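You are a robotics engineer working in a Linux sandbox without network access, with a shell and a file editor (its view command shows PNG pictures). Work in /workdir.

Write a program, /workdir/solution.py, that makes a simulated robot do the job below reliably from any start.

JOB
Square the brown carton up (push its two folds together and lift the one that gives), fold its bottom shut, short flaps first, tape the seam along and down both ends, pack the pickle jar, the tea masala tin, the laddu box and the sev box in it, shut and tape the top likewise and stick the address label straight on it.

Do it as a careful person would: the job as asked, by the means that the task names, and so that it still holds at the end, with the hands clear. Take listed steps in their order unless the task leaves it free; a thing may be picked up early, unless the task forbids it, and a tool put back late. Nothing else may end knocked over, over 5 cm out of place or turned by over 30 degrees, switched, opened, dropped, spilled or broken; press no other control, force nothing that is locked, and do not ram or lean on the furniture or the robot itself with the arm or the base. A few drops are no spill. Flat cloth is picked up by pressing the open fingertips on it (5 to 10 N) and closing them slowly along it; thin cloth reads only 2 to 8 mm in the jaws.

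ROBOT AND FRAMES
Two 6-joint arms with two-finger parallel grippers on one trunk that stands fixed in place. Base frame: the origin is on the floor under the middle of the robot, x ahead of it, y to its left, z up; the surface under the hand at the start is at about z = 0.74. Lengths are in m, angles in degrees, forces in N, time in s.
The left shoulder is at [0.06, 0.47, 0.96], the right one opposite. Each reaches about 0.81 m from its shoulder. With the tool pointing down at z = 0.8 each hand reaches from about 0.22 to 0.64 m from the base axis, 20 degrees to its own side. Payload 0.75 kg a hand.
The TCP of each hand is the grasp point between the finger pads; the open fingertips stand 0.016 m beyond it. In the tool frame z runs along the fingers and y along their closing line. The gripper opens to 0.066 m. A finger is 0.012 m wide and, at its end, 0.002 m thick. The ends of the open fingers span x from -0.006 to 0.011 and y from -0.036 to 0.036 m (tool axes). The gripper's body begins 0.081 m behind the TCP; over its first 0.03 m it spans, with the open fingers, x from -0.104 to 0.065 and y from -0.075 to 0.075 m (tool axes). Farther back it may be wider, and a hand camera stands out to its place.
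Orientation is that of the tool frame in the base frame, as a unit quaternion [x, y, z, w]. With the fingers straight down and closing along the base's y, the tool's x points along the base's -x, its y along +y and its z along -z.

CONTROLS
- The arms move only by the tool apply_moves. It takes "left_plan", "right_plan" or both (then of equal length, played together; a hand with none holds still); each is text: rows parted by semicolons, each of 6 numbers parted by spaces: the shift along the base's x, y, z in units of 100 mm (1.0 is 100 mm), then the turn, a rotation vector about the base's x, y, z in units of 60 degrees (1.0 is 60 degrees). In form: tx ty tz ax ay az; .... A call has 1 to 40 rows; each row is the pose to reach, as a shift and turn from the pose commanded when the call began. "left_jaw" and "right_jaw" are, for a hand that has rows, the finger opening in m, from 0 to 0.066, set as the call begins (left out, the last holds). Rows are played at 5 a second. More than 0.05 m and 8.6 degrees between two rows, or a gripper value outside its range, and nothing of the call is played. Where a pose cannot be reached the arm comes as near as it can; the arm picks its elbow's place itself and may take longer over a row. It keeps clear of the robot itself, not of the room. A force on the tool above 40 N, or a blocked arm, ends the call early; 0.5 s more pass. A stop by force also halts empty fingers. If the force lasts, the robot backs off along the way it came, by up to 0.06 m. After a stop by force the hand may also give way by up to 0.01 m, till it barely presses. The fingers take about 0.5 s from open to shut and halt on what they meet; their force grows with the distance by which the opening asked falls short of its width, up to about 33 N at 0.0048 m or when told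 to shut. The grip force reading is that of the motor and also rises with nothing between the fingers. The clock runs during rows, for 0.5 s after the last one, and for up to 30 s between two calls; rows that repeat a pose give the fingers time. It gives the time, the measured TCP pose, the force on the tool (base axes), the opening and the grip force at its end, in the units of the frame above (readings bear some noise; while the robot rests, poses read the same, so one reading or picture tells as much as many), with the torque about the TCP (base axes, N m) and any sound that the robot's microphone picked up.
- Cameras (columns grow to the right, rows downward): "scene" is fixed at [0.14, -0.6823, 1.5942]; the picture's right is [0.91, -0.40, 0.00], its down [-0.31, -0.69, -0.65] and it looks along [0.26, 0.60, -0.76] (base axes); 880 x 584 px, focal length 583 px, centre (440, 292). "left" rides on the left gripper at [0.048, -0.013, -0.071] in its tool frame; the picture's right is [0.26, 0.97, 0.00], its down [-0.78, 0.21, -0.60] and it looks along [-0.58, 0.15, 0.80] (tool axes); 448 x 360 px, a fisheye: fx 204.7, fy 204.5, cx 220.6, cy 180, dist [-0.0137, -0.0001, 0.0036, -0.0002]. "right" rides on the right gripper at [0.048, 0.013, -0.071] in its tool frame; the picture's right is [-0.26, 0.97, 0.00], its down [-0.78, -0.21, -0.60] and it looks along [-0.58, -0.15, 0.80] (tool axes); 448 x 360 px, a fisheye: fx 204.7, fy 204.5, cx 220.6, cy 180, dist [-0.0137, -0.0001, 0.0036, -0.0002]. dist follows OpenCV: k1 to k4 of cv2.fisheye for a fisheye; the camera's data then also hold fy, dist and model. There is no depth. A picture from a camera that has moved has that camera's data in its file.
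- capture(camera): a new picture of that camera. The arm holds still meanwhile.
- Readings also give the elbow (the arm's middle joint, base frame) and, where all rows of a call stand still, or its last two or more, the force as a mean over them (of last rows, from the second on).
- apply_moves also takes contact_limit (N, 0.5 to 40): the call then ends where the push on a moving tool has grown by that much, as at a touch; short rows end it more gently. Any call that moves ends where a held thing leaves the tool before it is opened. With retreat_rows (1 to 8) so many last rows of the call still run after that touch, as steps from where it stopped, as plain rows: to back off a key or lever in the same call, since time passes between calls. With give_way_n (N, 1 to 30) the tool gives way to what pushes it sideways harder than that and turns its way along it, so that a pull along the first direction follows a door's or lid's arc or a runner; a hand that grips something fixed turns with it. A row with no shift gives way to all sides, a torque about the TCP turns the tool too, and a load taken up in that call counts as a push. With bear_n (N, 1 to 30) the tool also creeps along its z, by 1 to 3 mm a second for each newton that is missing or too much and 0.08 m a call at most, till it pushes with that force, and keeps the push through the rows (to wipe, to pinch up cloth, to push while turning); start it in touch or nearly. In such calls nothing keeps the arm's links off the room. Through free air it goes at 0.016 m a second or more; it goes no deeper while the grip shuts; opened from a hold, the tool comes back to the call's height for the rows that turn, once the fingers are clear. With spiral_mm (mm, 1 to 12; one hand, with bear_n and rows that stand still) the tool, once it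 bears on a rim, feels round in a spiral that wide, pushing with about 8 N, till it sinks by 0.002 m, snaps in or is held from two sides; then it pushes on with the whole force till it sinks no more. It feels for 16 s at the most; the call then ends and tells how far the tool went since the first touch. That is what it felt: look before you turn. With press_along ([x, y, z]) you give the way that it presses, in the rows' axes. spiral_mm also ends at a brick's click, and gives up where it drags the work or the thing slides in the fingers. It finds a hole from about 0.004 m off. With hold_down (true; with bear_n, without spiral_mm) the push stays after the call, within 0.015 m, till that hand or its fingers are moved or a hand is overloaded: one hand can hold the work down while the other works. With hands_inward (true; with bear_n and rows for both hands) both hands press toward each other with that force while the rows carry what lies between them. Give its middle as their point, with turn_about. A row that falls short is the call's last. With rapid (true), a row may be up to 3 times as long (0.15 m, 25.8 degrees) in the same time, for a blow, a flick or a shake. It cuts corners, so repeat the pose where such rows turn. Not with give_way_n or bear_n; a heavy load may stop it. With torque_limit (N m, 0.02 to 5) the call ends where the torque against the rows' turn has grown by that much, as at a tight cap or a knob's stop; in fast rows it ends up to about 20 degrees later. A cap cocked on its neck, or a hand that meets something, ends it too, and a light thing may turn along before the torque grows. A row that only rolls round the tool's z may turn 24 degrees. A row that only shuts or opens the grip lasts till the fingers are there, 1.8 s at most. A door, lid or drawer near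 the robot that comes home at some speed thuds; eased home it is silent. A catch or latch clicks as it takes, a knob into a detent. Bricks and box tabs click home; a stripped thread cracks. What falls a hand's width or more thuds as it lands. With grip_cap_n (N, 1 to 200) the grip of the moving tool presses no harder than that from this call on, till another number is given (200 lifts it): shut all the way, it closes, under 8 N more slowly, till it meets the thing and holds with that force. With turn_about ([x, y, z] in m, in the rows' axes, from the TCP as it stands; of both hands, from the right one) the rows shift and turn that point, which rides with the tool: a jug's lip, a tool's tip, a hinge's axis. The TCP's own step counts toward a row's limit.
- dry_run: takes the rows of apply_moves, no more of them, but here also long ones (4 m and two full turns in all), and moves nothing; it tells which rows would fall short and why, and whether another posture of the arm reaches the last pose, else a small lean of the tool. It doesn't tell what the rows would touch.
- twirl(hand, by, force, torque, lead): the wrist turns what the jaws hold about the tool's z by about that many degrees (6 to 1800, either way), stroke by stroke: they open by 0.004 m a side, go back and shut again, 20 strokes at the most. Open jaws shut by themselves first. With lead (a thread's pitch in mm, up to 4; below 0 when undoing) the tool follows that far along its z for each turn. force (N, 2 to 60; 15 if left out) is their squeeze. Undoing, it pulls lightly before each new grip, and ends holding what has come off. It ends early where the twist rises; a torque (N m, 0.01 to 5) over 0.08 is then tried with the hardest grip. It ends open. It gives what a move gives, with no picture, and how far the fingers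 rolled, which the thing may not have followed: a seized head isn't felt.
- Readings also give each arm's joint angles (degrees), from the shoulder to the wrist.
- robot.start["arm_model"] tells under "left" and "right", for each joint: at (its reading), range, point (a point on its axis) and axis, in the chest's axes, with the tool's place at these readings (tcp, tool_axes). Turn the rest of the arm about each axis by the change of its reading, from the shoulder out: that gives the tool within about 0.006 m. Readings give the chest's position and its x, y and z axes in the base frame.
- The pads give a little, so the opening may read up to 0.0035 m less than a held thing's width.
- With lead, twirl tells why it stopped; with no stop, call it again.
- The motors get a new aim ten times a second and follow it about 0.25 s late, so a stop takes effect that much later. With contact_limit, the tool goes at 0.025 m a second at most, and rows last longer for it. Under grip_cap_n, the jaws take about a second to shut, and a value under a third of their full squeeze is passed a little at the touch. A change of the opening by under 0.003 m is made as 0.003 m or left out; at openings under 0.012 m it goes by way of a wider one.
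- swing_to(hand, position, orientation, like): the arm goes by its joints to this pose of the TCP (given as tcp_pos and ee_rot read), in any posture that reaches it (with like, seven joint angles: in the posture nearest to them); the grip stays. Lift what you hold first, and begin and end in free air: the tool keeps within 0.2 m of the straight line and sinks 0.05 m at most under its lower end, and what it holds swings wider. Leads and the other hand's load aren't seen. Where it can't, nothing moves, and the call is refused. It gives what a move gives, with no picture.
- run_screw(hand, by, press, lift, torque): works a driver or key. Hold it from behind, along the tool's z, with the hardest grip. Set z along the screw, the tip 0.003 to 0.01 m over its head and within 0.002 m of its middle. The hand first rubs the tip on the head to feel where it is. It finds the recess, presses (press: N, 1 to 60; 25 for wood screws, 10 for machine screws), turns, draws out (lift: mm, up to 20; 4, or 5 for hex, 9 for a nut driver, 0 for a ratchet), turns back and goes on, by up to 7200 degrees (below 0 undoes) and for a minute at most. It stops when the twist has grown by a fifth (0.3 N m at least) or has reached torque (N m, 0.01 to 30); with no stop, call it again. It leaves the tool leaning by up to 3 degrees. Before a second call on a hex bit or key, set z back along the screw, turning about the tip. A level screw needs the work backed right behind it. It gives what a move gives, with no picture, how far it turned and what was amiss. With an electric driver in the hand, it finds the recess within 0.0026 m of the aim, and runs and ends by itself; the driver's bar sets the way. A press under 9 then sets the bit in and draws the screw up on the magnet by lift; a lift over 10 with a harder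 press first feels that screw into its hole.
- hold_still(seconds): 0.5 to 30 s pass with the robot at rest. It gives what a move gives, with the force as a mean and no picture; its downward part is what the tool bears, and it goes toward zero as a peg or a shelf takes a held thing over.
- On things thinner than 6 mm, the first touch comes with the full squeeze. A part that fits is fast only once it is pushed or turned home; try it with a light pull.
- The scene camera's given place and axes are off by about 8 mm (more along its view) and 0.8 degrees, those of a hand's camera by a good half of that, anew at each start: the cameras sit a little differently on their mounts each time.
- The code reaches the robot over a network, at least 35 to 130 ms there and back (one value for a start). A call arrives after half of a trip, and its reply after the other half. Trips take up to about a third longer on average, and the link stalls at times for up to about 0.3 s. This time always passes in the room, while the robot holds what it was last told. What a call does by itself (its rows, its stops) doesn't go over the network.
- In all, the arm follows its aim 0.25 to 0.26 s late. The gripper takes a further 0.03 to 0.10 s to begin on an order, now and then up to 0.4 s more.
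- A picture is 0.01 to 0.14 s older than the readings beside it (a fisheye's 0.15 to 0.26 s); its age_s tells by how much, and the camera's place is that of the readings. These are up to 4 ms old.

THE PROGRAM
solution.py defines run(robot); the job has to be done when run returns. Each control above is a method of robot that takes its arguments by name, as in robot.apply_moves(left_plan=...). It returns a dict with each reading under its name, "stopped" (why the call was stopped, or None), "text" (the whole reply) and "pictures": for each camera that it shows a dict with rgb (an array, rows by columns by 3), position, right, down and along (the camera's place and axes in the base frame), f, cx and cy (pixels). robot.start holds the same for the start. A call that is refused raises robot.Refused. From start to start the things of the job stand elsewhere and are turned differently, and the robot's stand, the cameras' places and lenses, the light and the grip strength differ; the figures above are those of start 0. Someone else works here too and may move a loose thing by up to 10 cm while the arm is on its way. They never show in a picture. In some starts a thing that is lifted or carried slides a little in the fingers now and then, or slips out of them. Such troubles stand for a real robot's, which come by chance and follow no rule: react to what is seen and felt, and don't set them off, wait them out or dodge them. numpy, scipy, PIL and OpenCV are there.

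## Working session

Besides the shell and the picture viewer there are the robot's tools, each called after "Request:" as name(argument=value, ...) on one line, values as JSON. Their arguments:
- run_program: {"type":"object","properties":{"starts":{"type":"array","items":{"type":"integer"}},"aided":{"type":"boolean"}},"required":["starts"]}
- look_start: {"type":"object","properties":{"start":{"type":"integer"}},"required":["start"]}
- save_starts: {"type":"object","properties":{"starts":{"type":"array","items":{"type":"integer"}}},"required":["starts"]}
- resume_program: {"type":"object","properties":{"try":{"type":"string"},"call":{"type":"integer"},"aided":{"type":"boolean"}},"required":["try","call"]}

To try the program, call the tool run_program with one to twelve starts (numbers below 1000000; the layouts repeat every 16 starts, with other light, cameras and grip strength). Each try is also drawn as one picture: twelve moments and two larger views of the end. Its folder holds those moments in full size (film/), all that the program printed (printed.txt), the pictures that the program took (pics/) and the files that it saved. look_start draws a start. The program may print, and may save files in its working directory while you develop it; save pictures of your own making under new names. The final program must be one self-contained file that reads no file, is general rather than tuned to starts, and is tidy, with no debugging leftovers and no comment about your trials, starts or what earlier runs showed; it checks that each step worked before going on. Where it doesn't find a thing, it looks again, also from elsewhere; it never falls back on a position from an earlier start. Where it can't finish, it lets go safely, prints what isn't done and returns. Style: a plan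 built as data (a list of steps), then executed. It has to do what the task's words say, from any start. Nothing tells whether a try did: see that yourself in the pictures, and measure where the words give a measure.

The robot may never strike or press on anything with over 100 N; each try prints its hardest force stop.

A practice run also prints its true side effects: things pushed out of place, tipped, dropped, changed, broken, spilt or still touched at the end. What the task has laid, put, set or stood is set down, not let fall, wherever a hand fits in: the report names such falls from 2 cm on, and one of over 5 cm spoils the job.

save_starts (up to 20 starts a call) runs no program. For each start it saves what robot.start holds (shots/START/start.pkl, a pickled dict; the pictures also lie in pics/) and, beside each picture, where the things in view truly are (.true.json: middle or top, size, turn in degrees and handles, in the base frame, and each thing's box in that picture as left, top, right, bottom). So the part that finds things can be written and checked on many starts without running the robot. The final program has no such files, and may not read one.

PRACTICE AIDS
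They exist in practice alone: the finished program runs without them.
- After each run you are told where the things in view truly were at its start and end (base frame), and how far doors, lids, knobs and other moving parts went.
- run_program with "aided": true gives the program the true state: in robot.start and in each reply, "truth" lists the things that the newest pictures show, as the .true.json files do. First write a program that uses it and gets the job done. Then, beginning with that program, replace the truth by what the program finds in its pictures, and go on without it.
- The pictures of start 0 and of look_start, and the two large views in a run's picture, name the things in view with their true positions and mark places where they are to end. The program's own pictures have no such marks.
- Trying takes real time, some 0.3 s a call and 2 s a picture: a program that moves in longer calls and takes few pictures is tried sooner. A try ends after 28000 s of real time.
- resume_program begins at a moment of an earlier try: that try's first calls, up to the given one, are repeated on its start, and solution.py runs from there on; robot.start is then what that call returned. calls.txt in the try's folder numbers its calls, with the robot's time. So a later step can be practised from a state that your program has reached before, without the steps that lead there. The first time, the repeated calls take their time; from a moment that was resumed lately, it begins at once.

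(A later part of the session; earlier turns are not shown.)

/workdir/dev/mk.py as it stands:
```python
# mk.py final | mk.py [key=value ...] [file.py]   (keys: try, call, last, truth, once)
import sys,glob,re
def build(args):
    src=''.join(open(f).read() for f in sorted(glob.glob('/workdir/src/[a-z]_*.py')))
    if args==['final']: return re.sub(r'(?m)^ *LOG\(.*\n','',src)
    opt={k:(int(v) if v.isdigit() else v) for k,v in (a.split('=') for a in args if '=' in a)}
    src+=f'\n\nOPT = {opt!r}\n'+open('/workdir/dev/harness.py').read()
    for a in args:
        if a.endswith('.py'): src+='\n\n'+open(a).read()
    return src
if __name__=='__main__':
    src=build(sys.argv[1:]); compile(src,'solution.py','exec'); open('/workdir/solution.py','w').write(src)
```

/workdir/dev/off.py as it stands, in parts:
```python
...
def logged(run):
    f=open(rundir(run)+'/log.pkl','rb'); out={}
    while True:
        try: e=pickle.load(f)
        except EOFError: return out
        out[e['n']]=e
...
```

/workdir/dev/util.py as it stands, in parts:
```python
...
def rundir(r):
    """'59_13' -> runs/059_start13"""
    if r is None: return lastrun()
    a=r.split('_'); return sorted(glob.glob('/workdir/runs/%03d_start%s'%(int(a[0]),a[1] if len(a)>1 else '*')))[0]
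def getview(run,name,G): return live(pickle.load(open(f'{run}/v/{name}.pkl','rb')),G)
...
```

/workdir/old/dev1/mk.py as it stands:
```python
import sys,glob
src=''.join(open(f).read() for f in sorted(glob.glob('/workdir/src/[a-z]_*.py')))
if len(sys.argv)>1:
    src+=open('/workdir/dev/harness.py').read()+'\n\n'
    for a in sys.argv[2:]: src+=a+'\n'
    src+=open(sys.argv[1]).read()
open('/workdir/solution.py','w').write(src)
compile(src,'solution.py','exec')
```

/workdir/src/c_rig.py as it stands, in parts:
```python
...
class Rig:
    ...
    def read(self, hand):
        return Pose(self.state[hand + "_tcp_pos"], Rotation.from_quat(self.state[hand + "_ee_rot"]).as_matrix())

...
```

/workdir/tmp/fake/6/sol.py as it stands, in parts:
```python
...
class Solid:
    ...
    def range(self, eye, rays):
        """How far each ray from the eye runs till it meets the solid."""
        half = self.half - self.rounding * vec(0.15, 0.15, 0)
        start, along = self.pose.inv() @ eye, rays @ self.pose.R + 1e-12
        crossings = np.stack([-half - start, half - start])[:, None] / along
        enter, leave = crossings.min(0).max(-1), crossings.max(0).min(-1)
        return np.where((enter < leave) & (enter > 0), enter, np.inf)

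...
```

```bash
cd /workdir; awk '/== 24 /,/== 25 /' runs/093_start211/log.txt | grep -v -E "vantage" | cut -c1-200 | head -130; ls runs/093_start211/pics | grep png | awk -F_ '$1>=340 && $1<=480' | tr '\n' ' '
```

```text
== 24 tape the top [340] sim 799 real 1782
   mv 341 ('r', [-2, 0, -2, 0, 0, 0], [-5, -1, 0])
  find [342] tape gun [ 605. -433.] -12.6 q0.75 0.4s err [16. -3.] 0.4
  draw 0.0172 0
   mv 343 ('r', [2, -1, 3, -1, 1, 0], [-3, -1, 1])
  find [344] tape gun [ 606. -431.] -12.7 q0.70 0.1s err [17. -2.] 0.3
   mv 345 ('r', [-1, 2, 0, 0, 0, 1], [0, 0, 2])
   mv 346 ('r', [1, -1, 1, 0, 0, 0], [-3, -1, 2])
   mv 347 ('r', [1, 0, 0, 0, 0, 0], [-3, -1, 1])
   mv 348 ('r', [-5, -1, -8, 0, 1, 0], [3, 2, -8])
  held [349] tape gun [-1. -0. -5. -1.  1. -0.] q0.72 true [-18.  -1.  -4.   0.  -0.  -0.]
  grip [ 1.1 -0.6 -1.   0.6 -6.1  0.2] 0.72 0.0217
   mv 350 ('r', [4, 1, -7, -2, 3, -1], [2, 0, -2])
  held [351] tape gun [-1.  1.  0.  0.  0.  0.] q0.76 true [-5. -5.  8. -0. -1.  0.]
  grip [ 2.4 -0.3 -1.4  0.6 -6.2 -0.2] 0.76 0.0217
  choose tape_seam left 0.0181 (-0.03, (144.0712125242226), 50, 0, 180) 
   mv 352 ('l', [-2, 1, -6, 0, -1, 0], [1, -2, 1])
   mv 353 ('l', [5, -3, 24, -2, -1, 0], [0, -2, 12])
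   mv 354 ('r', [2, -2, 0, 0, 0, 0], [6, 2, -4])
  [355] heard rip, rip
   mv 355 ('r', [0, 1, 3, 0, 0, 0], [-5, -1, -5])
  [356] heard rip, rip
   mv 356 ('r', [1, 1, 18, 1, -2, 1], [4, 2, 5])
  choose tape_seam left 0.0126 (-0.04, (54.07121252422259), 55, 0, 180) 
   mv 357 ('l', [5, 2, 4, 0, 0, 0], [0, 0, -2])
   mv 358 ('l', [-3, -1, 0, 1, 2, 0], [-5, 4, 1])
   mv 359 ('l', [-3, -6, 19, -2, 1, 0], [-4, 4, 14])
  [360] heard rip, rip, rip
   mv 360 ('r', [3, 2, 20, 0, -3, 1], [0, -4, 5])
   mv 361 ('r', [-1, 0, 2, -2, -1, 2], [1, -5, -4])
   mv 362 ('r', [-10, 2, 5, 1, 0, 3], [-6, 4, -3])
  [363] heard snap
   mv 363 ('r', [-2, 0, 4, -1, -1, 1], [2, -6, -4])
   mv 364 ('l', [-1, 0, 1, 0, 0, 0], [5, -5, -2])
   mv 365 ('l', [0, -4, 10, 1, 1, -1], [3, 0, 2])
   mv 366 ('r', [-2, 2, 3, -1, -1, 2], [1, -1, -6])
   mv 367 ('r', [-3, -4, 8, 1, 2, 0], [0, 0, -3])
  held [368] tape gun [  2. -16.   4.  -2.  -1.  -5.] q0.75 true [-15. -17.   2.   0.  -1.  -5.]
  grip [-3.1 -2.  -2.2  2.4 -5.5  4.9] 0.75 0.0227
   mv 369 ('r', [-1, 0, 1, 0, 0, 0], [0, 0, -2])
   mv 370 ('r', [4, 1, 3, 0, -1, 0], [-3, -1, 2])
   mv 371 ('r', [5, 1, 3, 0, -1, 0], [-1, 0, 1])
   mv 372 ('r', [4, 0, 2, 0, -1, 0], [0, 1, -3])
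  find [373] tape gun [ 605. -441.] -16.9 q0.65 0.4s err [17. -2.] 0.1
   mv 374 ('l', [-1, 1, -8, 1, 1, 0], [-3, 6, -2]) ('r', [2, 3, 2, -1, 1, 0], [0, 0, -2])
  track [376] (365 -134 -35.8 th90.0 n90 f90 l90 r90 R0) q0.61 0.5s true (353 -132 -35.9 th90.2 n90 f90 l90 r90 R0)
   mv 377 ('l', [-1, 0, 3, 0, 0, -1], [2, -3, -1])
   mv 379 ('r', [0, -1, -6, 0, 1, -1], [-6, 0, 0])
  tape [0.58 0.01 0.   0.64 0.58 0.58 0.55 0.56 0.48 0.41 0.41 0.37 0.25 0.27 0.43 0.46 0.44 0.44]
!! [380] attempt 0 Failure('the tape has gaps') [('tape_seam', 2278)]
  (again)
   mv 382 ('l', [0, 0, 0, 0, 0, 0], [0, -4, -2]) ('r', [0, 0, 0, 0, 0, 0], [-3, -1, 1])
   mv 383 ('l', [2, 0, -1, 0, 0, 0], [0, 0, -2]) ('r', [1, 1, 2, 0, 0, 0], [0, 1, -3])
   mv 384 ('l', [1, -2, 5, 1, 0, 0], [3, -1, 2])
   mv 385 ('r', [1, 2, 6, 0, 0, 1], [4, 1, 2])
   mv 386 ('l', [-1, 0, -9, 0, 0, 0], [-3, 5, 0]) ('r', [-3, -1, -5, -1, 0, 0], [0, 0, 1])
  track [388] (365 -134 -35.8 th90.0 n90 f90 l90 r90 R0) q0.60 0.7s true (353 -132 -35.9 th90.2 n90 f90 l90 r90 R0)
   mv 389 ('r', [0, 0, 0, 0, 0, 0], [-4, 0, 0])
  find [390] tape gun [ 603. -443.] -16.6 q0.76 0.5s err [15. -4.] 0.4
  draw 0.0147 5
   mv 391 ('r', [0, -2, 2, -1, 2, 0], [3, 2, -3])
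  find [392] tape gun [ 604. -441.] -16.7 q0.59 0.1s err [16. -2.] 0.3
   mv 393 ('r', [-2, 1, 1, 0, 0, 0], [-1, -1, 3])
   mv 394 ('r', [3, 0, 1, 0, -1, 0], [-2, -2, 4])
   mv 395 ('r', [1, -1, 0, 0, 0, 0], [-3, -1, 2])
   mv 396 ('r', [-6, -1, -8, -1, 2, 0], [2, 2, -8])
  held [397] tape gun [-5. -0. -5. -1.  1. -0.] q0.76 true [-22.  -3.  -2.   0.  -0.  -1.]
  grip [ 5.1 -0.5 -0.7  0.6 -6.   0.2] 0.76 0.0217
   mv 398 ('r', [6, 2, -4, -2, 3, -1], [1, 0, -2])
  held [399] tape gun [-1.  0. -0. -0.  0. -0.] q0.75 true [-4. -4.  8. -0. -1.  1.]
  grip [ 6.5 -1.2 -1.6  0.7 -6.4  0.3] 0.75 0.022
  choose tape_seam left 0.0176 (-0.03, (144.23630743404297), 50, 0, 0) 
   mv 400 ('l', [0, 3, -5, 3, 2, 0], [0, 1, 0])
   mv 401 ('l', [0, -3, 18, -2, -1, -1], [-1, 1, 11])
   mv 402 ('r', [1, -2, -1, -1, 0, 0], [4, 1, -3])
  [403] heard rip, rip
   mv 403 ('r', [0, -1, 2, 0, 0, 0], [-5, 0, -6])
  [404] heard rip, rip
   mv 404 ('r', [2, 1, 19, 1, -2, 1], [5, 2, 5])
  choose tape_seam left 0.0126 (-0.04, (54.236307434042956), 55, 0, 180) 
   mv 405 ('l', [0, -1, 5, 0, 0, 0], [-1, 1, -1])
   mv 406 ('l', [3, 1, -1, 2, 0, 1], [-5, 4, 0])
   mv 407 ('l', [-3, -6, 19, -2, 1, 1], [-3, 3, 13])
  [408] heard rip, rip, rip
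   mv 408 ('r', [3, 2, 20, 1, -3, 1], [0, -4, 4])
  [409] heard rip
   mv 409 ('r', [0, 0, 3, -2, 0, 2], [1, -6, -4])
   mv 410 ('r', [-11, 3, 6, 1, 0, 3], [-7, 5, -2])
  [411] heard snap
   mv 411 ('r', [-2, -1, 4, -1, -1, 2], [1, -5, -4])
   mv 412 ('l', [-1, 0, 0, 0, 0, 0], [4, -5, -1])
   mv 413 ('l', [0, -4, 11, 1, 0, -1], [4, 0, 1])
   mv 414 ('r', [-2, 2, 2, -1, -1, 1], [0, 0, -8])
   mv 415 ('r', [-3, -3, 8, 0, 3, -1], [0, 1, -2])
  held [416] tape gun [  4. -11.   5.  -2.  -1.  -3.] q0.74 true [-15. -16.   4.   0.  -2.  -5.]
  grip [ 0.5  0.9 -2.1  2.8 -5.5  3.1] 0.74 0.0227
   mv 417 ('r', [-1, 1, 1, 0, 0, 1], [-1, -2, -1])
   mv 418 ('r', [4, 1, 3, 0, -1, -1], [-2, -2, 2])
   mv 419 ('r', [5, 2, 3, 0, -1, 0], [-1, -1, 1])
   mv 420 ('r', [3, 0, 2, 0, -1, 0], [0, 1, -3])
  find [421] tape gun [ 609. -443.] -16.1 q0.70 0.4s err [17. -3.] -0.1
   mv 422 ('l', [1, 1, -9, 0, 0, 0], [-3, 4, 0]) ('r', [5, 1, 3, -2, 2, 0], [1, 0, -4])
  track [424] (365 -134 -35.9 th90.0 n90 f90 l90 r90 R0) q0.60 0.5s true (353 -132 -35.8 th90.2 n90 f90 l90 r90 R0)
   mv 425 ('l', [-1, 2, 3, 0, 0, -1], [2, -4, -1])
   mv 427 ('r', [-1, 0, -5, 0, 1, -1], [-6, -1, 1])
  tape [0.58 0.01 0.01 0.65 0.59 0.58 0.55 0.55 0.49 0.42 0.42 0.39 0.24 0.28 0.45 0.44 0.43 0.43]
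!! [428] attempt 1 Failure('the tape has gaps') [('tape_seam', 2278)]
  (again)
   mv 430 ('l', [0, 0, 0, 0, 0, 0], [0, -4, -1]) ('r', [0, 0, 0, 0, 0, 0], [-5, 1, 1])
   mv 431 ('l', [2, -1, 0, 0, 0, 0], [0, 1, -2]) ('r', [1, 0, 0, 0, 0, 0], [-1, 0, -2])
   mv 432 ('l', [-1, 0, 6, 0, 0, 1], [3, 0, 1])
   mv 433 ('r', [0, 1, 6, 0, 0, 1], [3, 0, 1])
   mv 434 ('l', [0, -1, -9, 0, 0, 0], [-3, 5, 0]) ('r', [-2, -1, -4, 0, 0, 0], [0, 0, 3])
  track [436] (365 -134 -35.8 th90.0 n90 f90 l90 r90 R0) q0.61 0.3s true (353 -132 -35.8 th90.2 n90 f90 l90 r90 R0)
   mv 437 ('r', [0, 0, -1, 0, 0, 0], [-5, 0, 0])
  find [438] tape gun [ 608. -445.] -15.8 q0.73 0.4s err [15. -4.] 0.2
  draw 0.0128 0
   mv 439 ('r', [1, -1, 2, 0, 2, 0], [-2, -1, 2])
  find [440] tape gun [ 609. -444.] -16.0 q0.74 0.2s err [16. -3.] -0.0
   mv 441 ('r', [0, 1, 0, 0, 0, 0], [2, 0, 2])
   mv 442 ('r', [0, 1, 1, 0, 0, 0], [-2, -2, 2])
   mv 443 ('r', [1, 0, 0, 0, 0, 0], [-4, 0, 3])
   mv 444 ('r', [-4, -4, -7, 0, 1, 0], [3, 1, -7])
  held [445] tape gun [-1. -1. -2. -1.  1. -0.] q0.73 true [-17.  -2.  -1.  -0.  -1.   0.]
  grip [ 1.  -0.5 -2.3  0.8 -5.6  0.5] 0.73 0.022
   mv 446 ('r', [3, 3, -5, -2, 2, -1], [1, 0, -3])
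  held [447] tape gun [ 0.  2. -1.  0.  0.  0.] q0.77 true [-4. -4.  6. -0. -1.  1.]
  grip [ 1.3 -0.6 -2.1  0.7 -5.8 -0. ] 0.77 0.022
  choose tape_seam left 0.0181 (-0.03, (144.1789012928731), 50, 0, 180) 
   mv 448 ('l', [-1, 3, -4, 1, 0, 0], [-1, 0, 2])
343_left.png 344_right.png 347_left.png 348_right.png 356_left.png 357_right.png 359_left.png 360_right.png 366_left.png 367_right.png 369_left.png 370_right.png 386_left.png 387_right.png 389_right.png 392_right.png 397_right.png 399_right.png 417_right.png 422_right.png 424_left.png 425_right.png 427_left.png 430_right.png 437_left.png 438_right.png 440_right.png 442_right.png 447_right.png 449_right.png 468_right.png 473_right.png 475_left.png 476_right.png 478_left.png 480_right.png 
```

```bash
cd /workdir; ls runs/093_start211 | grep -v state | head; ls runs/093_start211/pics | grep png | awk -F_ '$1>=360' | tr '\n' ' '; echo; sed -n 372,385p runs/093_start211/calls.txt | cut -c1-120; grep -n "def getview" -A14 dev/util.py
```

```text
calls.txt
film
film.png
log.pkl
log.txt
pics
printed.txt
solution.py
v
360_right.png 366_left.png 367_right.png 369_left.png 370_right.png 386_left.png 387_right.png 389_right.png 392_right.png 397_right.png 399_right.png 417_right.png 422_right.png 424_left.png 425_right.png 427_left.png 430_right.png 437_left.png 438_right.png 440_right.png 442_right.png 447_right.png 449_right.png 468_right.png 473_right.png 475_left.png 476_right.png 478_left.png 480_right.png 487_left.png 488_right.png 490_right.png 492_right.png 497_right.png 500_right.png 518_right.png 523_right.png 525_left.png 526_right.png 528_left.png 530_right.png 533_right.png 535_right.png 551_left.png 552_right.png 558_left.png 559_right.png 
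372 892.9 s apply_moves
373 892.9 s capture
374 899.2 s apply_moves
375 899.2 s capture
376 899.3 s capture
377 902.9 s apply_moves
378 902.9 s capture
379 905.8 s apply_moves
380 905.8 s capture
381 907.9 s hold_still
382 909.3 s apply_moves
383 910.5 s apply_moves
384 914.2 s apply_moves
385 916.8 s apply_moves
53:def getview(run,name,G): return live(pickle.load(open(f'{run}/v/{name}.pkl','rb')),G)
54-def cases(run,kind,G):
55-    for f in sorted(glob.glob(f'{run}/v/*_{kind}*.pkl')):
56-        c=live(pickle.load(open(f,'rb')),G); c['id']=os.path.basename(run).replace('start','')+'/'+os.path.basename(f)[:4]
57-        c['views']=[getview(run,v,G) for v in c['views']]; yield c
58-
59-def overlay(view,solids,s=2,im=None,col=(0,255,0),G=None):
60-    if im is None:
61-        im=view.rgb.copy(); h=view.hidden>0; im[h]=(im[h]*0.6+np.array([60,0,60])).astype(np.uint8)
62-        im=cv2.resize(im,None,fx=s,fy=s,interpolation=cv2.INTER_CUBIC)
63-    for i,marks,found,normal,w in G['edge_finds'](view,solids,2.5):
64-        q=(view.project(solids[i].pose@marks)+0.5)*s-0.5
65-        for a,ww in zip(q,w):
66-            if np.isfinite(ww): cv2.circle(im,tuple(np.round(a*16).astype(int)),16,col if ww>0.6 else (0,255,255) if ww>0.2 else (255,0,255),-1,cv2.LINE_AA,4)
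67-    return im
```

```bash
cd /workdir; ls runs/093_start211/v | awk '$1>="0370"' | tr '\n' ' ' | cut -c1-900; echo; cat > /tmp/t.py << 'EOF'
from off import *
import re
ims=[]
for run in ('93_211','93_209','93_214'):
    d=rundir(run); log=open(d+'/log.txt').read()
    ns=[int(m) for m in re.findall(r"\[(\d+)\] attempt \d Failure\('the tape has gaps",log)]
    for n in ns:
        for k in (n-2,):
            fs=glob.glob(f'{d}/v/{k:04d}*')+glob.glob(f'{d}/v/{k}*')
            print(run,n,fs)
EOF
cd dev; PYTHONPATH=/workdir/dev:$PYTHONPATH python3 /tmp/t.py
```

```text
0373_findtap.pkl 0373_right.pkl 0375_left.pkl 0376_right.pkl 0376_track.pkl 0378_left.pkl 0380_right.pkl 0387_left.pkl 0388_right.pkl 0388_track.pkl 0390_findtap.pkl 0390_right.pkl 0392_findtap.pkl 0392_right.pkl 0397_heldtap.pkl 0397_right.pkl 0399_heldtap.pkl 0399_right.pkl 0416_heldtap.pkl 0416_right.pkl 0421_findtap.pkl 0421_right.pkl 0423_left.pkl 0424_right.pkl 0424_track.pkl 0426_left.pkl 0428_right.pkl 0435_left.pkl 0436_right.pkl 0436_track.pkl 0438_findtap.pkl 0438_right.pkl 0440_findtap.pkl 0440_right.pkl 0445_heldtap.pkl 0445_right.pkl 0447_heldtap.pkl 0447_right.pkl 0464_heldtap.pkl 0464_right.pkl 0469_findtap.pkl 0469_right.pkl 0471_left.pkl 0472_right.pkl 0472_track.pkl 0474_left.pkl 0476_right.pkl 0479_findadd.pkl 0479_right.pkl 0481_findadd.pkl 0481_right.pkl 0496_left.pkl 0497_right.pkl 0497_track.pkl 0503_left.pkl 0504_right.pkl 0504_track.pkl 

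93_211 380 ['/workdir/runs/093_start211/v/0378_left.pkl']
93_211 428 ['/workdir/runs/093_start211/v/0426_left.pkl']
93_209 410 ['/workdir/runs/093_start209/v/0408_left.pkl']
93_214 539 ['/workdir/runs/093_start214/v/0537_left.pkl']
```

```bash
cd /workdir; cat > /tmp/t.py << 'EOF'
from off import *
ims=[]
for run,n in (('93_211',378),('93_211',426),('93_211',474),('93_209',408),('93_214',537),('93_209',456)):
    d=rundir(run)
    try: v=getview(d,f'{n:04d}_left',G)
    except Exception as e: print(e, sorted(os.listdir(d+'/v'))[-30:]); continue
    ims.append(cv2.resize(v.rgb[20:280,60:390],None,fx=1.5,fy=1.5,interpolation=cv2.INTER_CUBIC))
while len(ims)%3: ims.append(ims[0]*0)
from PIL import Image
Image.fromarray(np.vstack([np.hstack(ims[i:i+3]) for i in range(0,len(ims),3)])).save('/tmp/a.png')
EOF
cd dev; PYTHONPATH=/workdir/dev:$PYTHONPATH python3 /tmp/t.py
```

```text
(no output)
```

View /tmp/a.png

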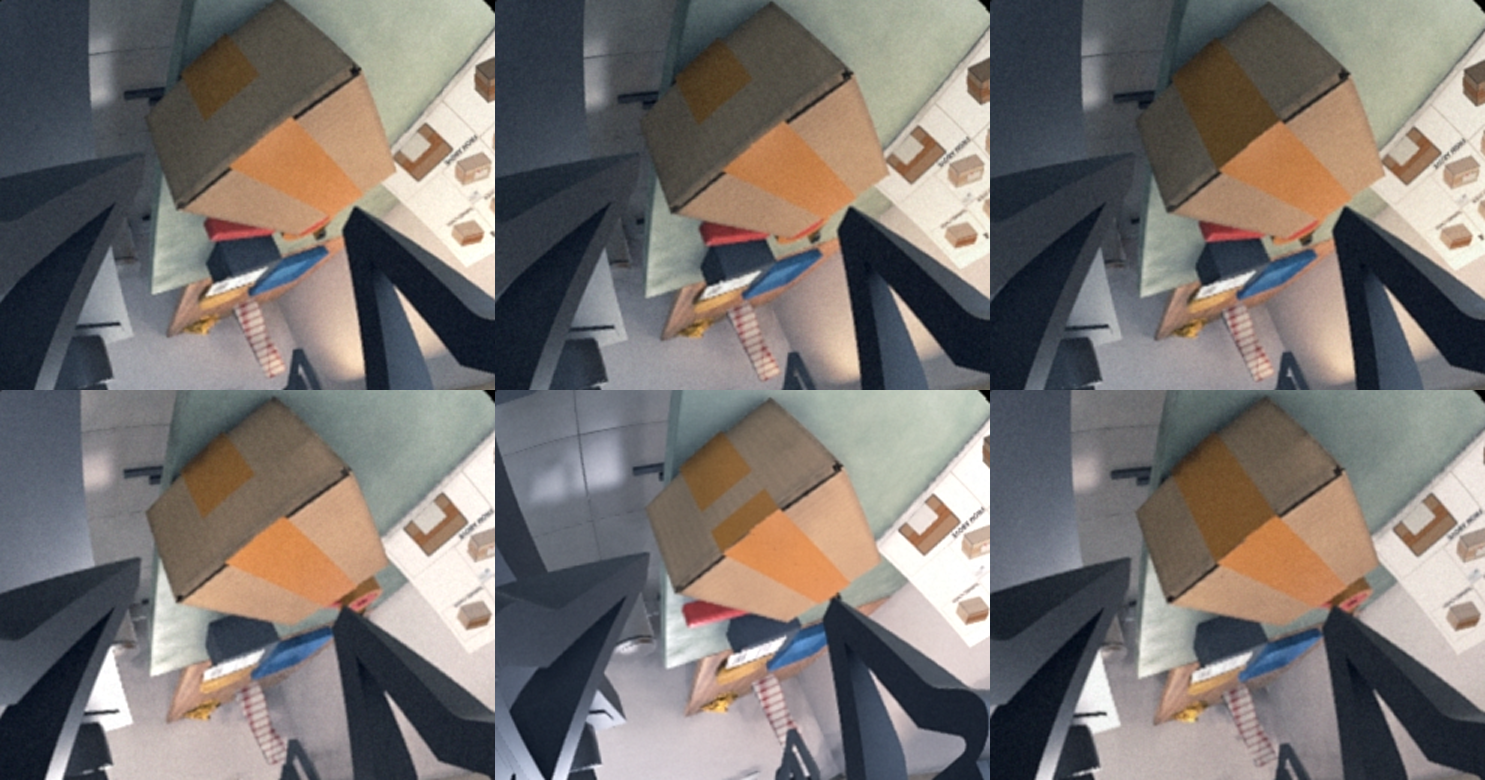

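```bash
cd /workdir; cat > /tmp/t.py << 'EOF'
import re,glob,sys,numpy as np
for d in sorted(glob.glob('/workdir/runs/08[58]_*')+glob.glob('/workdir/runs/093_*')):
    try: L=open(d+'/log.txt').read().split('\n')
    except: continue
    step=None
    for i,l in enumerate(L):
        m=re.match(r'== (\d+) ',l)
        if m: step=m[1]
        if l.startswith('  choose tape_seam left') and 'choose tape_seam' not in L[i+1]:
            # second choose
            blk=L[i+1:i+40]
            if any('choose tape_seam' in b for b in blk[:14]): continue
            mv=[];snd={}
            for b in blk:
                m=re.match(r"   mv (\d+) \('r', (\[.*?\]), (\[.*?\])\)",b)
                if m: mv.append((int(m[1]),eval(m[2]),eval(m[3])))
                m=re.match(r'  \[(\d+)\] heard (.*)',b)
                if m: snd[int(m[1])]=m[2].replace('rip','r').replace(', ','').replace('snap','S')
            tp=next((b for b in blk if b.startswith('  tape')),'')
            vals=[float(x) for x in re.findall(r'-?\d+\.\d*|nan',tp)][:3]
            g=next((b for b in blk if b.startswith('  grip')),'')[7:].split(']')[0]
            hb=[b for b in L[:i] if b.startswith('  held')][-1].split('true')[-1]
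            print(d[-11:].replace('start',''),step,'BAD' if vals and np.nanmin(vals)<0.06 else '   ',' '.join(f"{snd.get(n,'-'):3s}{dv[:3]}{f}".replace(' ','') for n,dv,f in mv[1:4]),'|',re.sub(' +',' ',hb),re.sub(' +',' ',g))
EOF
python3 /tmp/t.py | cut -c1-190
```

```text
085_33 8     rr[-3,1,2][2,-4,-4] r[-11,3,5][-6,6,-3] S[-2,2,4][2,-5,-5] |  [-5. 2. 9. -0. -1. 0.] [ 2.9 -2. -2.8 1.6 -5.9 2.2
085_33 24     r[1,0,3][1,-5,-4] rSr[-8,3,6][-7,5,-2] rS[0,-1,6][1,-4,-3] |  [-5. 2. 9. -0. -1. 0.] [ 1.9 -2.3 -4.1 2.4 -5. 2.9
085_38 8     r[-5,-2,4][2,-5,-5] r[-10,0,5][-6,3,-2] S[-5,-2,4][0,-5,-5] |  [ -4. -4. -12. -0. -2. 0.] [-5.3 3. -3. 2.4 -5.8 1. 
085_38 24     r[3,-4,3][1,-5,-4] rSr[-5,-1,5][-6,5,-2] rS[3,-4,6][0,-4,-5] |  [ -4. -4. -11. -0. -2. 0.] [-5.6 3.2 -2.9 2. -5.6 0.4
085_40 8     rr[-1,0,5][1,-5,-4] r[-11,2,6][-7,5,-2] S[-3,0,5][1,-5,-5] |  [-4. 2. -3. -0. -1. 0.] [-3.7 -0.5 -0.7 3. -7. 3. 
085_40 24     r[1,-1,4][2,-6,-4] r[-7,1,8][-6,5,-2] SrS[0,0,6][2,-5,-4] |  [-4. 2. -3. -0. -1. 0.] [ 1.2 0.8 -0.3 1.9 -7.9 0.3
085_43 8     r[-4,2,5][2,-6,-4] r[-11,3,4][-5,2,-2] S[-4,1,5][1,-5,-5] |  [ -7. 3. -15. -0. -0. 0.] [-6.7 2.5 -1.6 2.9 -7.4 0.1
085_43 24     r[-3,-1,4][2,-5,-4] r[-12,3,7][-6,6,-2] SrS[-4,-1,6][1,-5,-4] |  [ -6. 5. -13. -0. -1. 1.] [-0.3 -2.1 -2.1 3. -7.1 2.2
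085_44 8     r[-5,0,5][2,-6,-5] r[-12,1,6][-7,4,-2] S[-5,-1,6][1,-4,-5] |  [-6. 11. 6. -0. -1. 1.] [-1.5 0.9 -1. 1. -7.4 0.1
085_44 24     r[0,-2,4][1,-5,-3] rSr[-10,1,7][-6,5,-2] S[-1,-2,5][0,-4,-4] |  [-5. 11. 5. -0. -1. 1.] [-0. 0.4 -1. 1.8 -6.7 1.2
085_45 8     r[-2,-1,2][3,-5,-4] r[-9,2,4][-6,4,-2] S[-3,0,4][1,-4,-5] |  [ 1. -0. -4. 0. 1. 1.] [-3.1 3.5 -4.3 2.2 -5.1 0.9
085_45 24     r[1,0,1][2,-5,-3] rSr[-9,2,3][-8,6,-2] rS[-1,0,3][2,-6,-4] |  [-1. -0. 2. -0. -1. 1.] [-5.2 -2.3 -2.8 3.2 -5.9 5.6
085_47 8     rr[-4,1,4][2,-5,-3] r[-12,4,5][-7,5,-2] S[-4,2,5][1,-4,-5] |  [-7. 2. -1. 0. -1. -0.] [-1. -2.2 -2.5 2.4 -6.7 3.3
085_47 24     r[-1,0,2][3,-5,-4] rSr[-10,4,5][-8,6,-2] S[0,0,4][0,-5,-5] |  [-7. 3. -1. -0. -1. 0.] [-1.1 -1.7 -2.7 1.7 -6.8 2.4
085_49 8     -[-3,0,8][2,-3,-4] r[-11,0,10][-9,2,-1] rS[-5,-1,9][2,-4,-4] |  [-6. -2. 11. 0. -1. -1.] [ 0.1 -1. 0.2 2.1 -6.7 0.6
085_49 24     r[0,0,3][2,-5,-5] rSr[-6,3,6][-8,5,-2] S[1,0,4][1,-4,-4] |  [-7. -1. 12. 0. -1. -1.] [-1. -1.3 -1. 2. -6.1 1.2
085_52 8     r[-3,1,5][2,-5,-4] r[-10,2,5][-7,4,-2] S[-4,0,6][1,-5,-5] |  [-4. 11. -2. 0. 0. 1.] [-4.7 4.9 -1.9 2. -5.9 -0.6
085_52 24     r[1,-1,4][1,-4,-3] rSr[-9,2,7][-8,6,-2] S[0,-2,5][1,-4,-3] |  [-4. 9. -0. -0. -0. 0.] [-3.9 -0.5 0.8 0.9 -7.8 0.4
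085_61 8     rr[-4,1,4][1,-5,-5] r[-11,3,5][-7,5,-2] S[-5,1,4][2,-6,-5] |  [-3. -1. 2. -0. -1. 1.] [-0.6 -2.8 -3.8 3.5 -5.3 4. 
085_61 24     r[-1,-1,1][1,-5,-3] rSr[-9,3,4][-7,5,-2] S[-1,-1,3][1,-5,-4] |  [-3. -1. 3. -0. -1. 1.] [-0.8 -2.8 -2.3 3.8 -6.2 4.2
088_64 8     r[-5,0,6][1,-4,-4] r[-12,1,3][-5,1,-2] S[-4,1,6][1,-4,-5] |  [-7. 1. -3. -0. -1. 1.] [-1. -2.6 -4.6 3.7 -5.3 4.3
088_67 8     rr[-3,1,3][2,-6,-4] r[-10,1,5][-7,5,-2] S[-3,0,2][1,-5,-5] |  [-3. -4. 5. -0. -1. 1.] [-7.4 3.6 -2.4 2.1 -6.6 2.1
088_68 8     rr[-4,0,3][2,-5,-5] r[-10,-1,4][-6,3,-2] S[-3,0,6][1,-5,-5] |  [ -1. 12. -18. 0. 5. 1.] [-1.6 -0.7 0.4 1.9 -7.3 2.8
088_68 24     r[2,3,3][2,-6,-3] r[-6,2,5][-8,6,-3] SrS[2,0,6][1,-4,-4] |  [-2. 12. 3. -0. -1. 1.] [-3.5 -0.6 -2.4 0.9 -6.2 0.8
088_71 8     r[-2,3,5][2,-6,-5] r[-9,3,6][-6,4,-2] S[-2,1,6][1,-4,-4] |  [-5. -1. 2. 0. -1. -1.] [-2.2 -0.1 -2.6 1. -5.7 0.3
088_71 24     r[-1,0,2][2,-5,-4] rSr[-10,3,4][-8,6,-1] rS[-2,0,2][1,-4,-4] |  [-4. 0. 2. 0. -1. -0.] [-4.7 0. -2.6 1.2 -5.5 0.9
088_73 8     rr[-4,3,3][2,-6,-3] r[-10,5,5][-7,4,-2] S[-4,2,4][1,-5,-6] |  [-7. -7. 4. 0. -1. -1.] [-7.9 -1.8 -0.9 0.9 -5.6 3.2
088_73 24     r[0,-1,3][1,-6,-3] rSr[-11,4,7][-9,6,-2] S[-1,0,5][1,-6,-4] |  [-5. -3. 2. -0. -0. 0.] [-0.8 -1.6 -2.4 1.8 -6. 2.4
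088_75 8     r[-4,1,6][3,-6,-4] r[-11,3,8][-6,4,-2] S[-5,0,6][0,-5,-5] |  [ -5. 7. -14. -0. -1. 1.] [-8.4 -1.1 -1.2 1.6 -8.3 1. 
088_75 24     r[0,-1,-1][2,-7,-4] rSr[-5,0,2][-5,5,-2] -[0,0,1][1,-6,-4] |  [-10. 8. -45. 0. 9. 1.] 
088_75 24     r[-1,-1,4][1,-5,-4] rSr[-9,2,7][-7,6,-2] S[-1,-2,3][2,-5,-4] |  [ -5. 7. -14. -0. -1. 1.] [-1.2 -1.6 -3.9 2.1 -6.2 2.1
088_76 8     r[-4,1,6][2,-5,-5] r[-14,2,7][-6,5,-1] S[-4,-1,8][0,-2,-3] |  [-5. 9. 6. -0. -1. 1.] [-0.5 -0.7 -2.1 1.4 -5.6 2.3
088_76 24     r[-3,-3,3][1,-6,-4] rSr[-10,0,7][-5,4,-2] S[-3,-2,5][1,-5,-3] |  [-5. 9. 7. -0. -1. 1.] [-2.5 -0.7 -2.6 1.7 -5.3 2.7
088_78 8     r[-4,0,5][2,-6,-5] r[-10,2,8][-6,5,-1] S[-4,0,6][1,-5,-4] |  [-1. 6. 8. -0. -1. 0.] [-1.4 -0.7 -2.5 1.3 -4.4 3. 
088_78 24     r[1,-2,3][2,-6,-4] rSr[-4,2,5][-6,6,-2] S[1,-2,4][1,-5,-4] |  [-2. 5. 7. 0. -1. -0.] [-1.4 -1. -1.4 2.5 -5.1 3.5
088_82 8     r[-3,2,2][3,-5,-5] r[-12,5,4][-8,6,-1] S[-3,-1,3][2,-4,-4] |  [-5. 6. -3. -0. -0. 1.] [ 1.1 -0.4 -3.2 1.5 -6.3 0.9
088_82 24     r[1,-2,0][2,-5,-4] rSr[-7,2,5][-7,6,-1] S[0,-1,2][1,-5,-4] |  [ -6. 6. -14. 0. 3. 0.] [ 0.3 -0.2 -0.6 0.8 -8.5 0.6
088_85 8     r[-5,2,4][2,-4,-3] r[-11,2,5][-7,4,-2] S[-4,1,4][1,-4,-4] |  [-7. -2. -1. -0. -1. 0.] [ 0.3 -2. -0.2 1.6 -7. 1.2
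088_86 8     rr[-5,1,3][2,-6,-4] r[-12,2,4][-6,5,-2] S[-5,2,4][0,-5,-5] |  [-3. -6. -9. -0. -2. 0.] [ 3.5 -1.3 -3.6 1.5 -5.4 2.4
088_86 24     rr[0,0,1][1,-5,-3] rSr[-6,3,7][-5,5,-2] rS[0,1,4][0,-5,-4] |  [ -2. -6. -10. -0. -2. 0.] [-7.5 -2.5 -3. 3.3 -5.5 4.8
93_202 8     r[-5,-1,2][2,-5,-4] r[-10,2,3][-6,4,-1] S[-4,0,2][0,-5,-5] |  [-2. -2. 12. -0. -2. 0.] [-3.6 3.2 -2.8 2.7 -6.1 1.5
93_202 24     r[-1,0,0][2,-5,-2] rSr[-9,3,1][-8,6,-3] rS[-1,0,1][1,-5,-4] |  [-2. -0. 10. -0. -1. 0.] [-1.5 -0.9 -3.4 2.1 -6.2 2.8
93_205 8     r[-4,2,2][2,-6,-4] r[-11,4,5][-6,5,-2] S[-4,1,4][1,-5,-4] |  [-4. 1. 3. -0. -2. 0.] [-6.6 4.9 -3. 2.7 -6.9 1.1
93_205 24     r[0,-1,2][1,-5,-4] rSr[-9,2,4][-6,5,-2] S[0,0,4][0,-6,-4] |  [-4. 1. 3. -0. -2. 0.] [-1.3 5.8 -2.2 3.1 -7.7 0.6
93_207 8     r[-5,2,2][2,-5,-4] r[-12,4,4][-6,4,-1] S[-5,2,4][1,-4,-6] |  [-7. -2. -2. 0. -1. -1.] [-6.2 1.4 -1.8 2.7 -6.3 2. 
93_207 24     r[0,0,1][2,-4,-4] rSr[-9,3,4][-6,6,-2] rS[-1,0,2][0,-5,-4] |  [-6. -0. -4. 0. -1. -0.] [-4.1 1.2 -0.9 2.7 -7.1 2.5
93_208 8     r[-4,1,6][0,-4,-4] r[-11,3,6][-6,4,-2] S[-4,1,9][0,-4,-5] |  [-6. 2. -2. -0. -1. 0.] [ 1.3 -0.6 -2. 1.2 -7.1 0.6
93_208 24     r[-1,1,5][0,-3,-4] rSr[-8,5,6][-6,6,-2] S[-1,1,5][0,-4,-4] |  [-7. 1. -4. 0. -1. -0.] [-5.9 -0.4 -1.9 1.3 -7.4 0.5
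93_209 8     r[-4,1,5][2,-6,-4] r[-9,1,5][-6,4,-2] S[-5,0,4][1,-5,-5] |  [-7. 0. 14. 0. -2. -1.] [-0.3 -1.7 2.5 1.7 -8.8 2.1
93_209 24 BAD -[1,0,0][1,-5,-4] -[-8,4,3][-7,5,-1] S[-1,-1,3][0,-4,-4] |  [-6. 1. 9. -0. -1. 0.] [-6.3 -1.8 -1.6 0.8 -6.2 1.3
93_209 24     r[-1,0,1][2,-6,-3] rSr[-11,4,2][-8,6,-1] S[-1,0,3][1,-6,-4] |  [-5. 0. -5. -0. 2. -0.] [ -4.8 2.1 5.5 3.2 -10.2 0.9
93_211 8     r[-3,0,6][2,-4,-5] r[-10,1,7][-6,2,-2] S[-4,-1,8][0,-4,-5] |  [-6. -6. 9. -0. -2. 1.] [-7.2 -1.6 -2. 2.9 -5.8 5. 
93_211 24 BAD -[-1,0,2][1,-5,-4] -[-10,2,5][-6,4,-3] S[-2,0,4][2,-6,-4] |  [-5. -5. 8. -0. -1. 0.] [-3.1 -2. -2.2 2.4 -5.5 4.9
93_211 24 BAD r[0,0,3][1,-6,-4] -[-11,3,6][-7,5,-2] S[-2,-1,4][1,-5,-4] |  [-4. -4. 8. -0. -1. 1.] [ 0.5 0.9 -2.1 2.8 -5.5 3.1
93_211 24     rr[-1,-1,2][1,-5,-5] rSr[-10,2,5][-7,5,-2] S[-1,-1,3][1,-4,-4] |  [-4. -4. 6. -0. -1. 1.] [-3.4 -1.8 -3. 2.5 -5.2 5.2
93_212 8     r[-4,2,7][2,-5,-3] r[-9,3,8][-6,4,-1] S[-3,0,10][1,-4,-5] |  [-4. 10. 3. -0. -1. 1.] [-4.4 -0.6 0.7 1.8 -7.6 1. 
93_212 24     r[-1,-4,4][1,-6,-3] r[-9,2,6][-8,5,-2] SrSrS[0,-1,6][0,-6,-4] |  [-5. 9. 5. -0. -2. 0.] [-1.5 -0.6 -2.6 1.3 -6.1 2.2
93_213 8     r[-5,3,4][2,-4,-4] r[-10,5,4][-7,5,-2] S[-3,4,5][0,-4,-5] |  [-6. -3. -2. -0. -1. 0.] [ 1.2 0.6 -0.8 1.2 -7.1 -0.9
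93_213 24     r[-1,1,1][2,-5,-4] rSr[-8,2,1][-7,2,-2] rS[0,2,1][0,-4,-5] |  [-6. -2. -2. -0. -1. 1.] [-4.8 -2.7 -0.3 1.6 -5.7 1.7
93_214 8     r[-4,1,5][2,-5,-5] r[-10,2,7][-6,4,-2] S[-6,1,7][1,-4,-5] |  [ -4. -8. -11. 0. -2. -0.] [-3.1 3.2 -3.3 1.6 -5.2 1.6
93_214 24 BAD rr[0,1,-1][1,-6,-3] -[-6,1,2][-4,4,-2] S[0,-1,2][0,-5,-5] |  [ -3. -6. -13. -0. -1. 1.] [-1.9 -3. -7.3 3.2 -2.8 5.7
93_214 24     r[1,2,2][2,-6,-3] rSr[-5,6,4][-6,4,-2] S[0,1,4][1,-5,-4] |  [ -4. -7. -12. 0. -2. -0.] [-0.9 3.1 -1.7 3.2 -6.3 1.3
93_217 8     rr[-3,2,1][2,-6,-5] r[-11,3,3][-5,4,-2] S[-3,0,4][2,-5,-5] |  [-7. -2. 6. -0. -2. 0.] [-8.3 -1.8 -6.1 1.8 -5.7 4.6
93_217 24     r[0,2,4][2,-6,-3] rSr[-10,7,4][-7,6,-2] rS[0,3,2][1,-6,-4] |  [-7. -5. 4. 0. -1. -0.] [-0.7 3.6 -6.3 3. -4.9 0.2
93_219 8     r[-5,-1,6][1,-6,-5] r[-11,-1,7][-6,4,-2] S[-5,-1,7][1,-5,-4] |  [ -7. 8. -27. 0. 4. 0.] [-4.5 4.9 -0.3 1.6 -8.6 0.3
93_219 24     r[0,0,4][2,-7,-4] r[-8,1,6][-7,4,-1] SrS[-2,-1,5][1,-5,-4] |  [ -6. 10. -15. 0. 0. 1.] [-2.8 -1.3 -1.5 0.7 -8. 1. 
093_74 8     rr[-3,2,2][2,-6,-5] r[-10,4,4][-7,5,-2] S[-4,2,4][2,-4,-5] |  [-4. -2. 10. -0. -1. 0.] [ 1.8 -1.5 -1.1 1.3 -3.8 1. 
093_74 24     r[0,0,0][1,-4,-4] rSr[-10,3,4][-7,4,-1] rS[-1,0,1][1,-4,-4] |  [-4. -3. 12. 0. -1. -0.] [-3.5 0.5 -2. 1.6 -6.1 0.2
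```

```bash
cd /workdir; cat > /tmp/t.py << 'EOF'
from off import *
L=logged('93_211')
for n in (349,351,354,360,361,362,363,368):
    e=L[n]; print(n, list(e.keys())[:30] if n==349 else '')
    t=e.get('truth')
    if t: print('   ',[(x.get('name'),x.get('middle')) for x in t if x.get('name') in('red tape gun','brown carton')], [x for x in t if x.get('name')=='red tape gun'] if n==351 else '')
EOF
cd dev; PYTHONPATH=/workdir/dev:$PYTHONPATH python3 /tmp/t.py | cut -c1-900
```

```text
349 ['n', 'name', 'kw', 'reply', 'tag', 'state']
351 
354 
360 
361 
362 
363 
368 
```

```bash
cd /workdir; cat > /tmp/t.py << 'EOF'
from off import *
L=logged('93_211')
for n in (349,351,354,360,361,362,363,368):
    e=L[n]['reply']; print(n, L[n]['name'], list(e.keys()) if n==349 else '', L[n]['state'] if n==349 else '')
    t=e.get('truth')
    if t: print('   ',[(x.get('name'),x.get('middle')) for x in t if x.get('name') in('red tape gun','brown carton')], [x for x in t if x.get('name')=='red tape gun'] if n==351 else '')
EOF
cd dev; PYTHONPATH=/workdir/dev:$PYTHONPATH python3 /tmp/t.py | cut -c1-900; grep -n "held" /workdir/dev/spy.py /workdir/dev/*.py | head
```

```text
349 capture ['stopped', 'text', 'taken', 'truth'] {'stopped': None, 'time_s': 820.4, 'left_tcp_pos': [0.3255, -0.033, 0.9787], 'left_ee_rot': [0.456, 0.868, -0.168, 0.103], 'left_ft_force': [-0.8, 2.4, 0.5], 'left_mean force': [-0.98, 1.49, -0.21], 'left_torque': [-0.03, -0.04, 0.01], 'left_width': 0.0655, 'left_grip_force': 0.1, 'left_joint angles': [58.6, 29.8, 0.0, 65.6, 11.5, 64.8, 0.0], 'left_elbow': [0.165, 0.299, 1.1909], 'right_tcp_pos': [0.4245, -0.3787, 0.8293], 'right_ee_rot': [0.904, -0.133, 0.398, 0.077], 'right_ft_force': [3.1, 2.3, -7.8], 'right_mean force': [3.04, 1.34, -7.41], 'right_torque': [-0.12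, 0.2, -0.04], 'right_width': 0.0217, 'right_grip_force': 23.4, 'right_joint angles': [32.0, 15.2, 0.0, 139.4, -102.7, 36.5, -37.1], 'right_elbow': [0.1748, -0.3982, 1.2339], "right joints allow a turn about the tool's z of": [210.0, -130.0], 'chest position': [0.0001, 0.0002,
    [('brown carton', None), ('red tape gun', None)] 
351 capture  
    [('brown carton', None), ('red tape gun', None)] [{'name': 'red tape gun', 'centre': [0.536, -0.263, 0.924], 'size': [0.307, 0.125, 0.058], 'yaw': 163.0, 'tilt': 85, 'foot_top_z': [0.759, 1.09], 'handles': [[0.544, -0.259, 1.019]]}]
354 apply_moves  
    [('brown carton', None), ('red tape gun', None)] 
360 apply_moves  
    [('brown carton', None), ('red tape gun', None)] 
361 apply_moves  
    [('brown carton', None), ('red tape gun', None)] 
362 apply_moves  
    [('brown carton', None), ('red tape gun', None)] 
363 apply_moves  
    [('brown carton', None), ('red tape gun', None)] 
368 capture  
    [('brown carton', None), ('red tape gun', None)] 
/workdir/dev/dry.py:21:G.update(gun_in_hand=lambda job:job.held['right'][1],bare_spots=lambda job:[],find_thing=lambda v,n,near=None,r=0:(near,1.0))
/workdir/dev/e_lab.py:8:        if t and 'right' in self.held:
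/workdir/dev/e_lab.py:9:            E = self.pose('right') @ self.held['right'][1].inv()
/workdir/dev/harness.py:185:_held = find_held
/workdir/dev/harness.py:188:def find_held(view, name, expected, pivot, spread):
/workdir/dev/harness.py:190:    P, q = _held(view, name, expected, pivot, spread); t = true_gun(view.truth, expected) if name == GUN else None
/workdir/dev/harness.py:191:    keep('held' + name[:3], view.n, views=[f'{view.n:04d}_{view.camera}'], name=name, expected=expected, spread=spread, truth=t, found=P)
/workdir/dev/harness.py:193:    LOG(f'  held [{view.n}] {name} {six(P)} q{q:.2f}' + (f' true {six(t)}' if t else ''))
/workdir/dev/harness.py:209:            if t and self.held.get('right', [0])[0] == GUN:
/workdir/dev/harness.py:210:                E = self.pose('right') @ self.held['right'][1].inv(); g = true_gun(v.truth, E)grep: /workdir/dev/spy.py: No such file or directory
```

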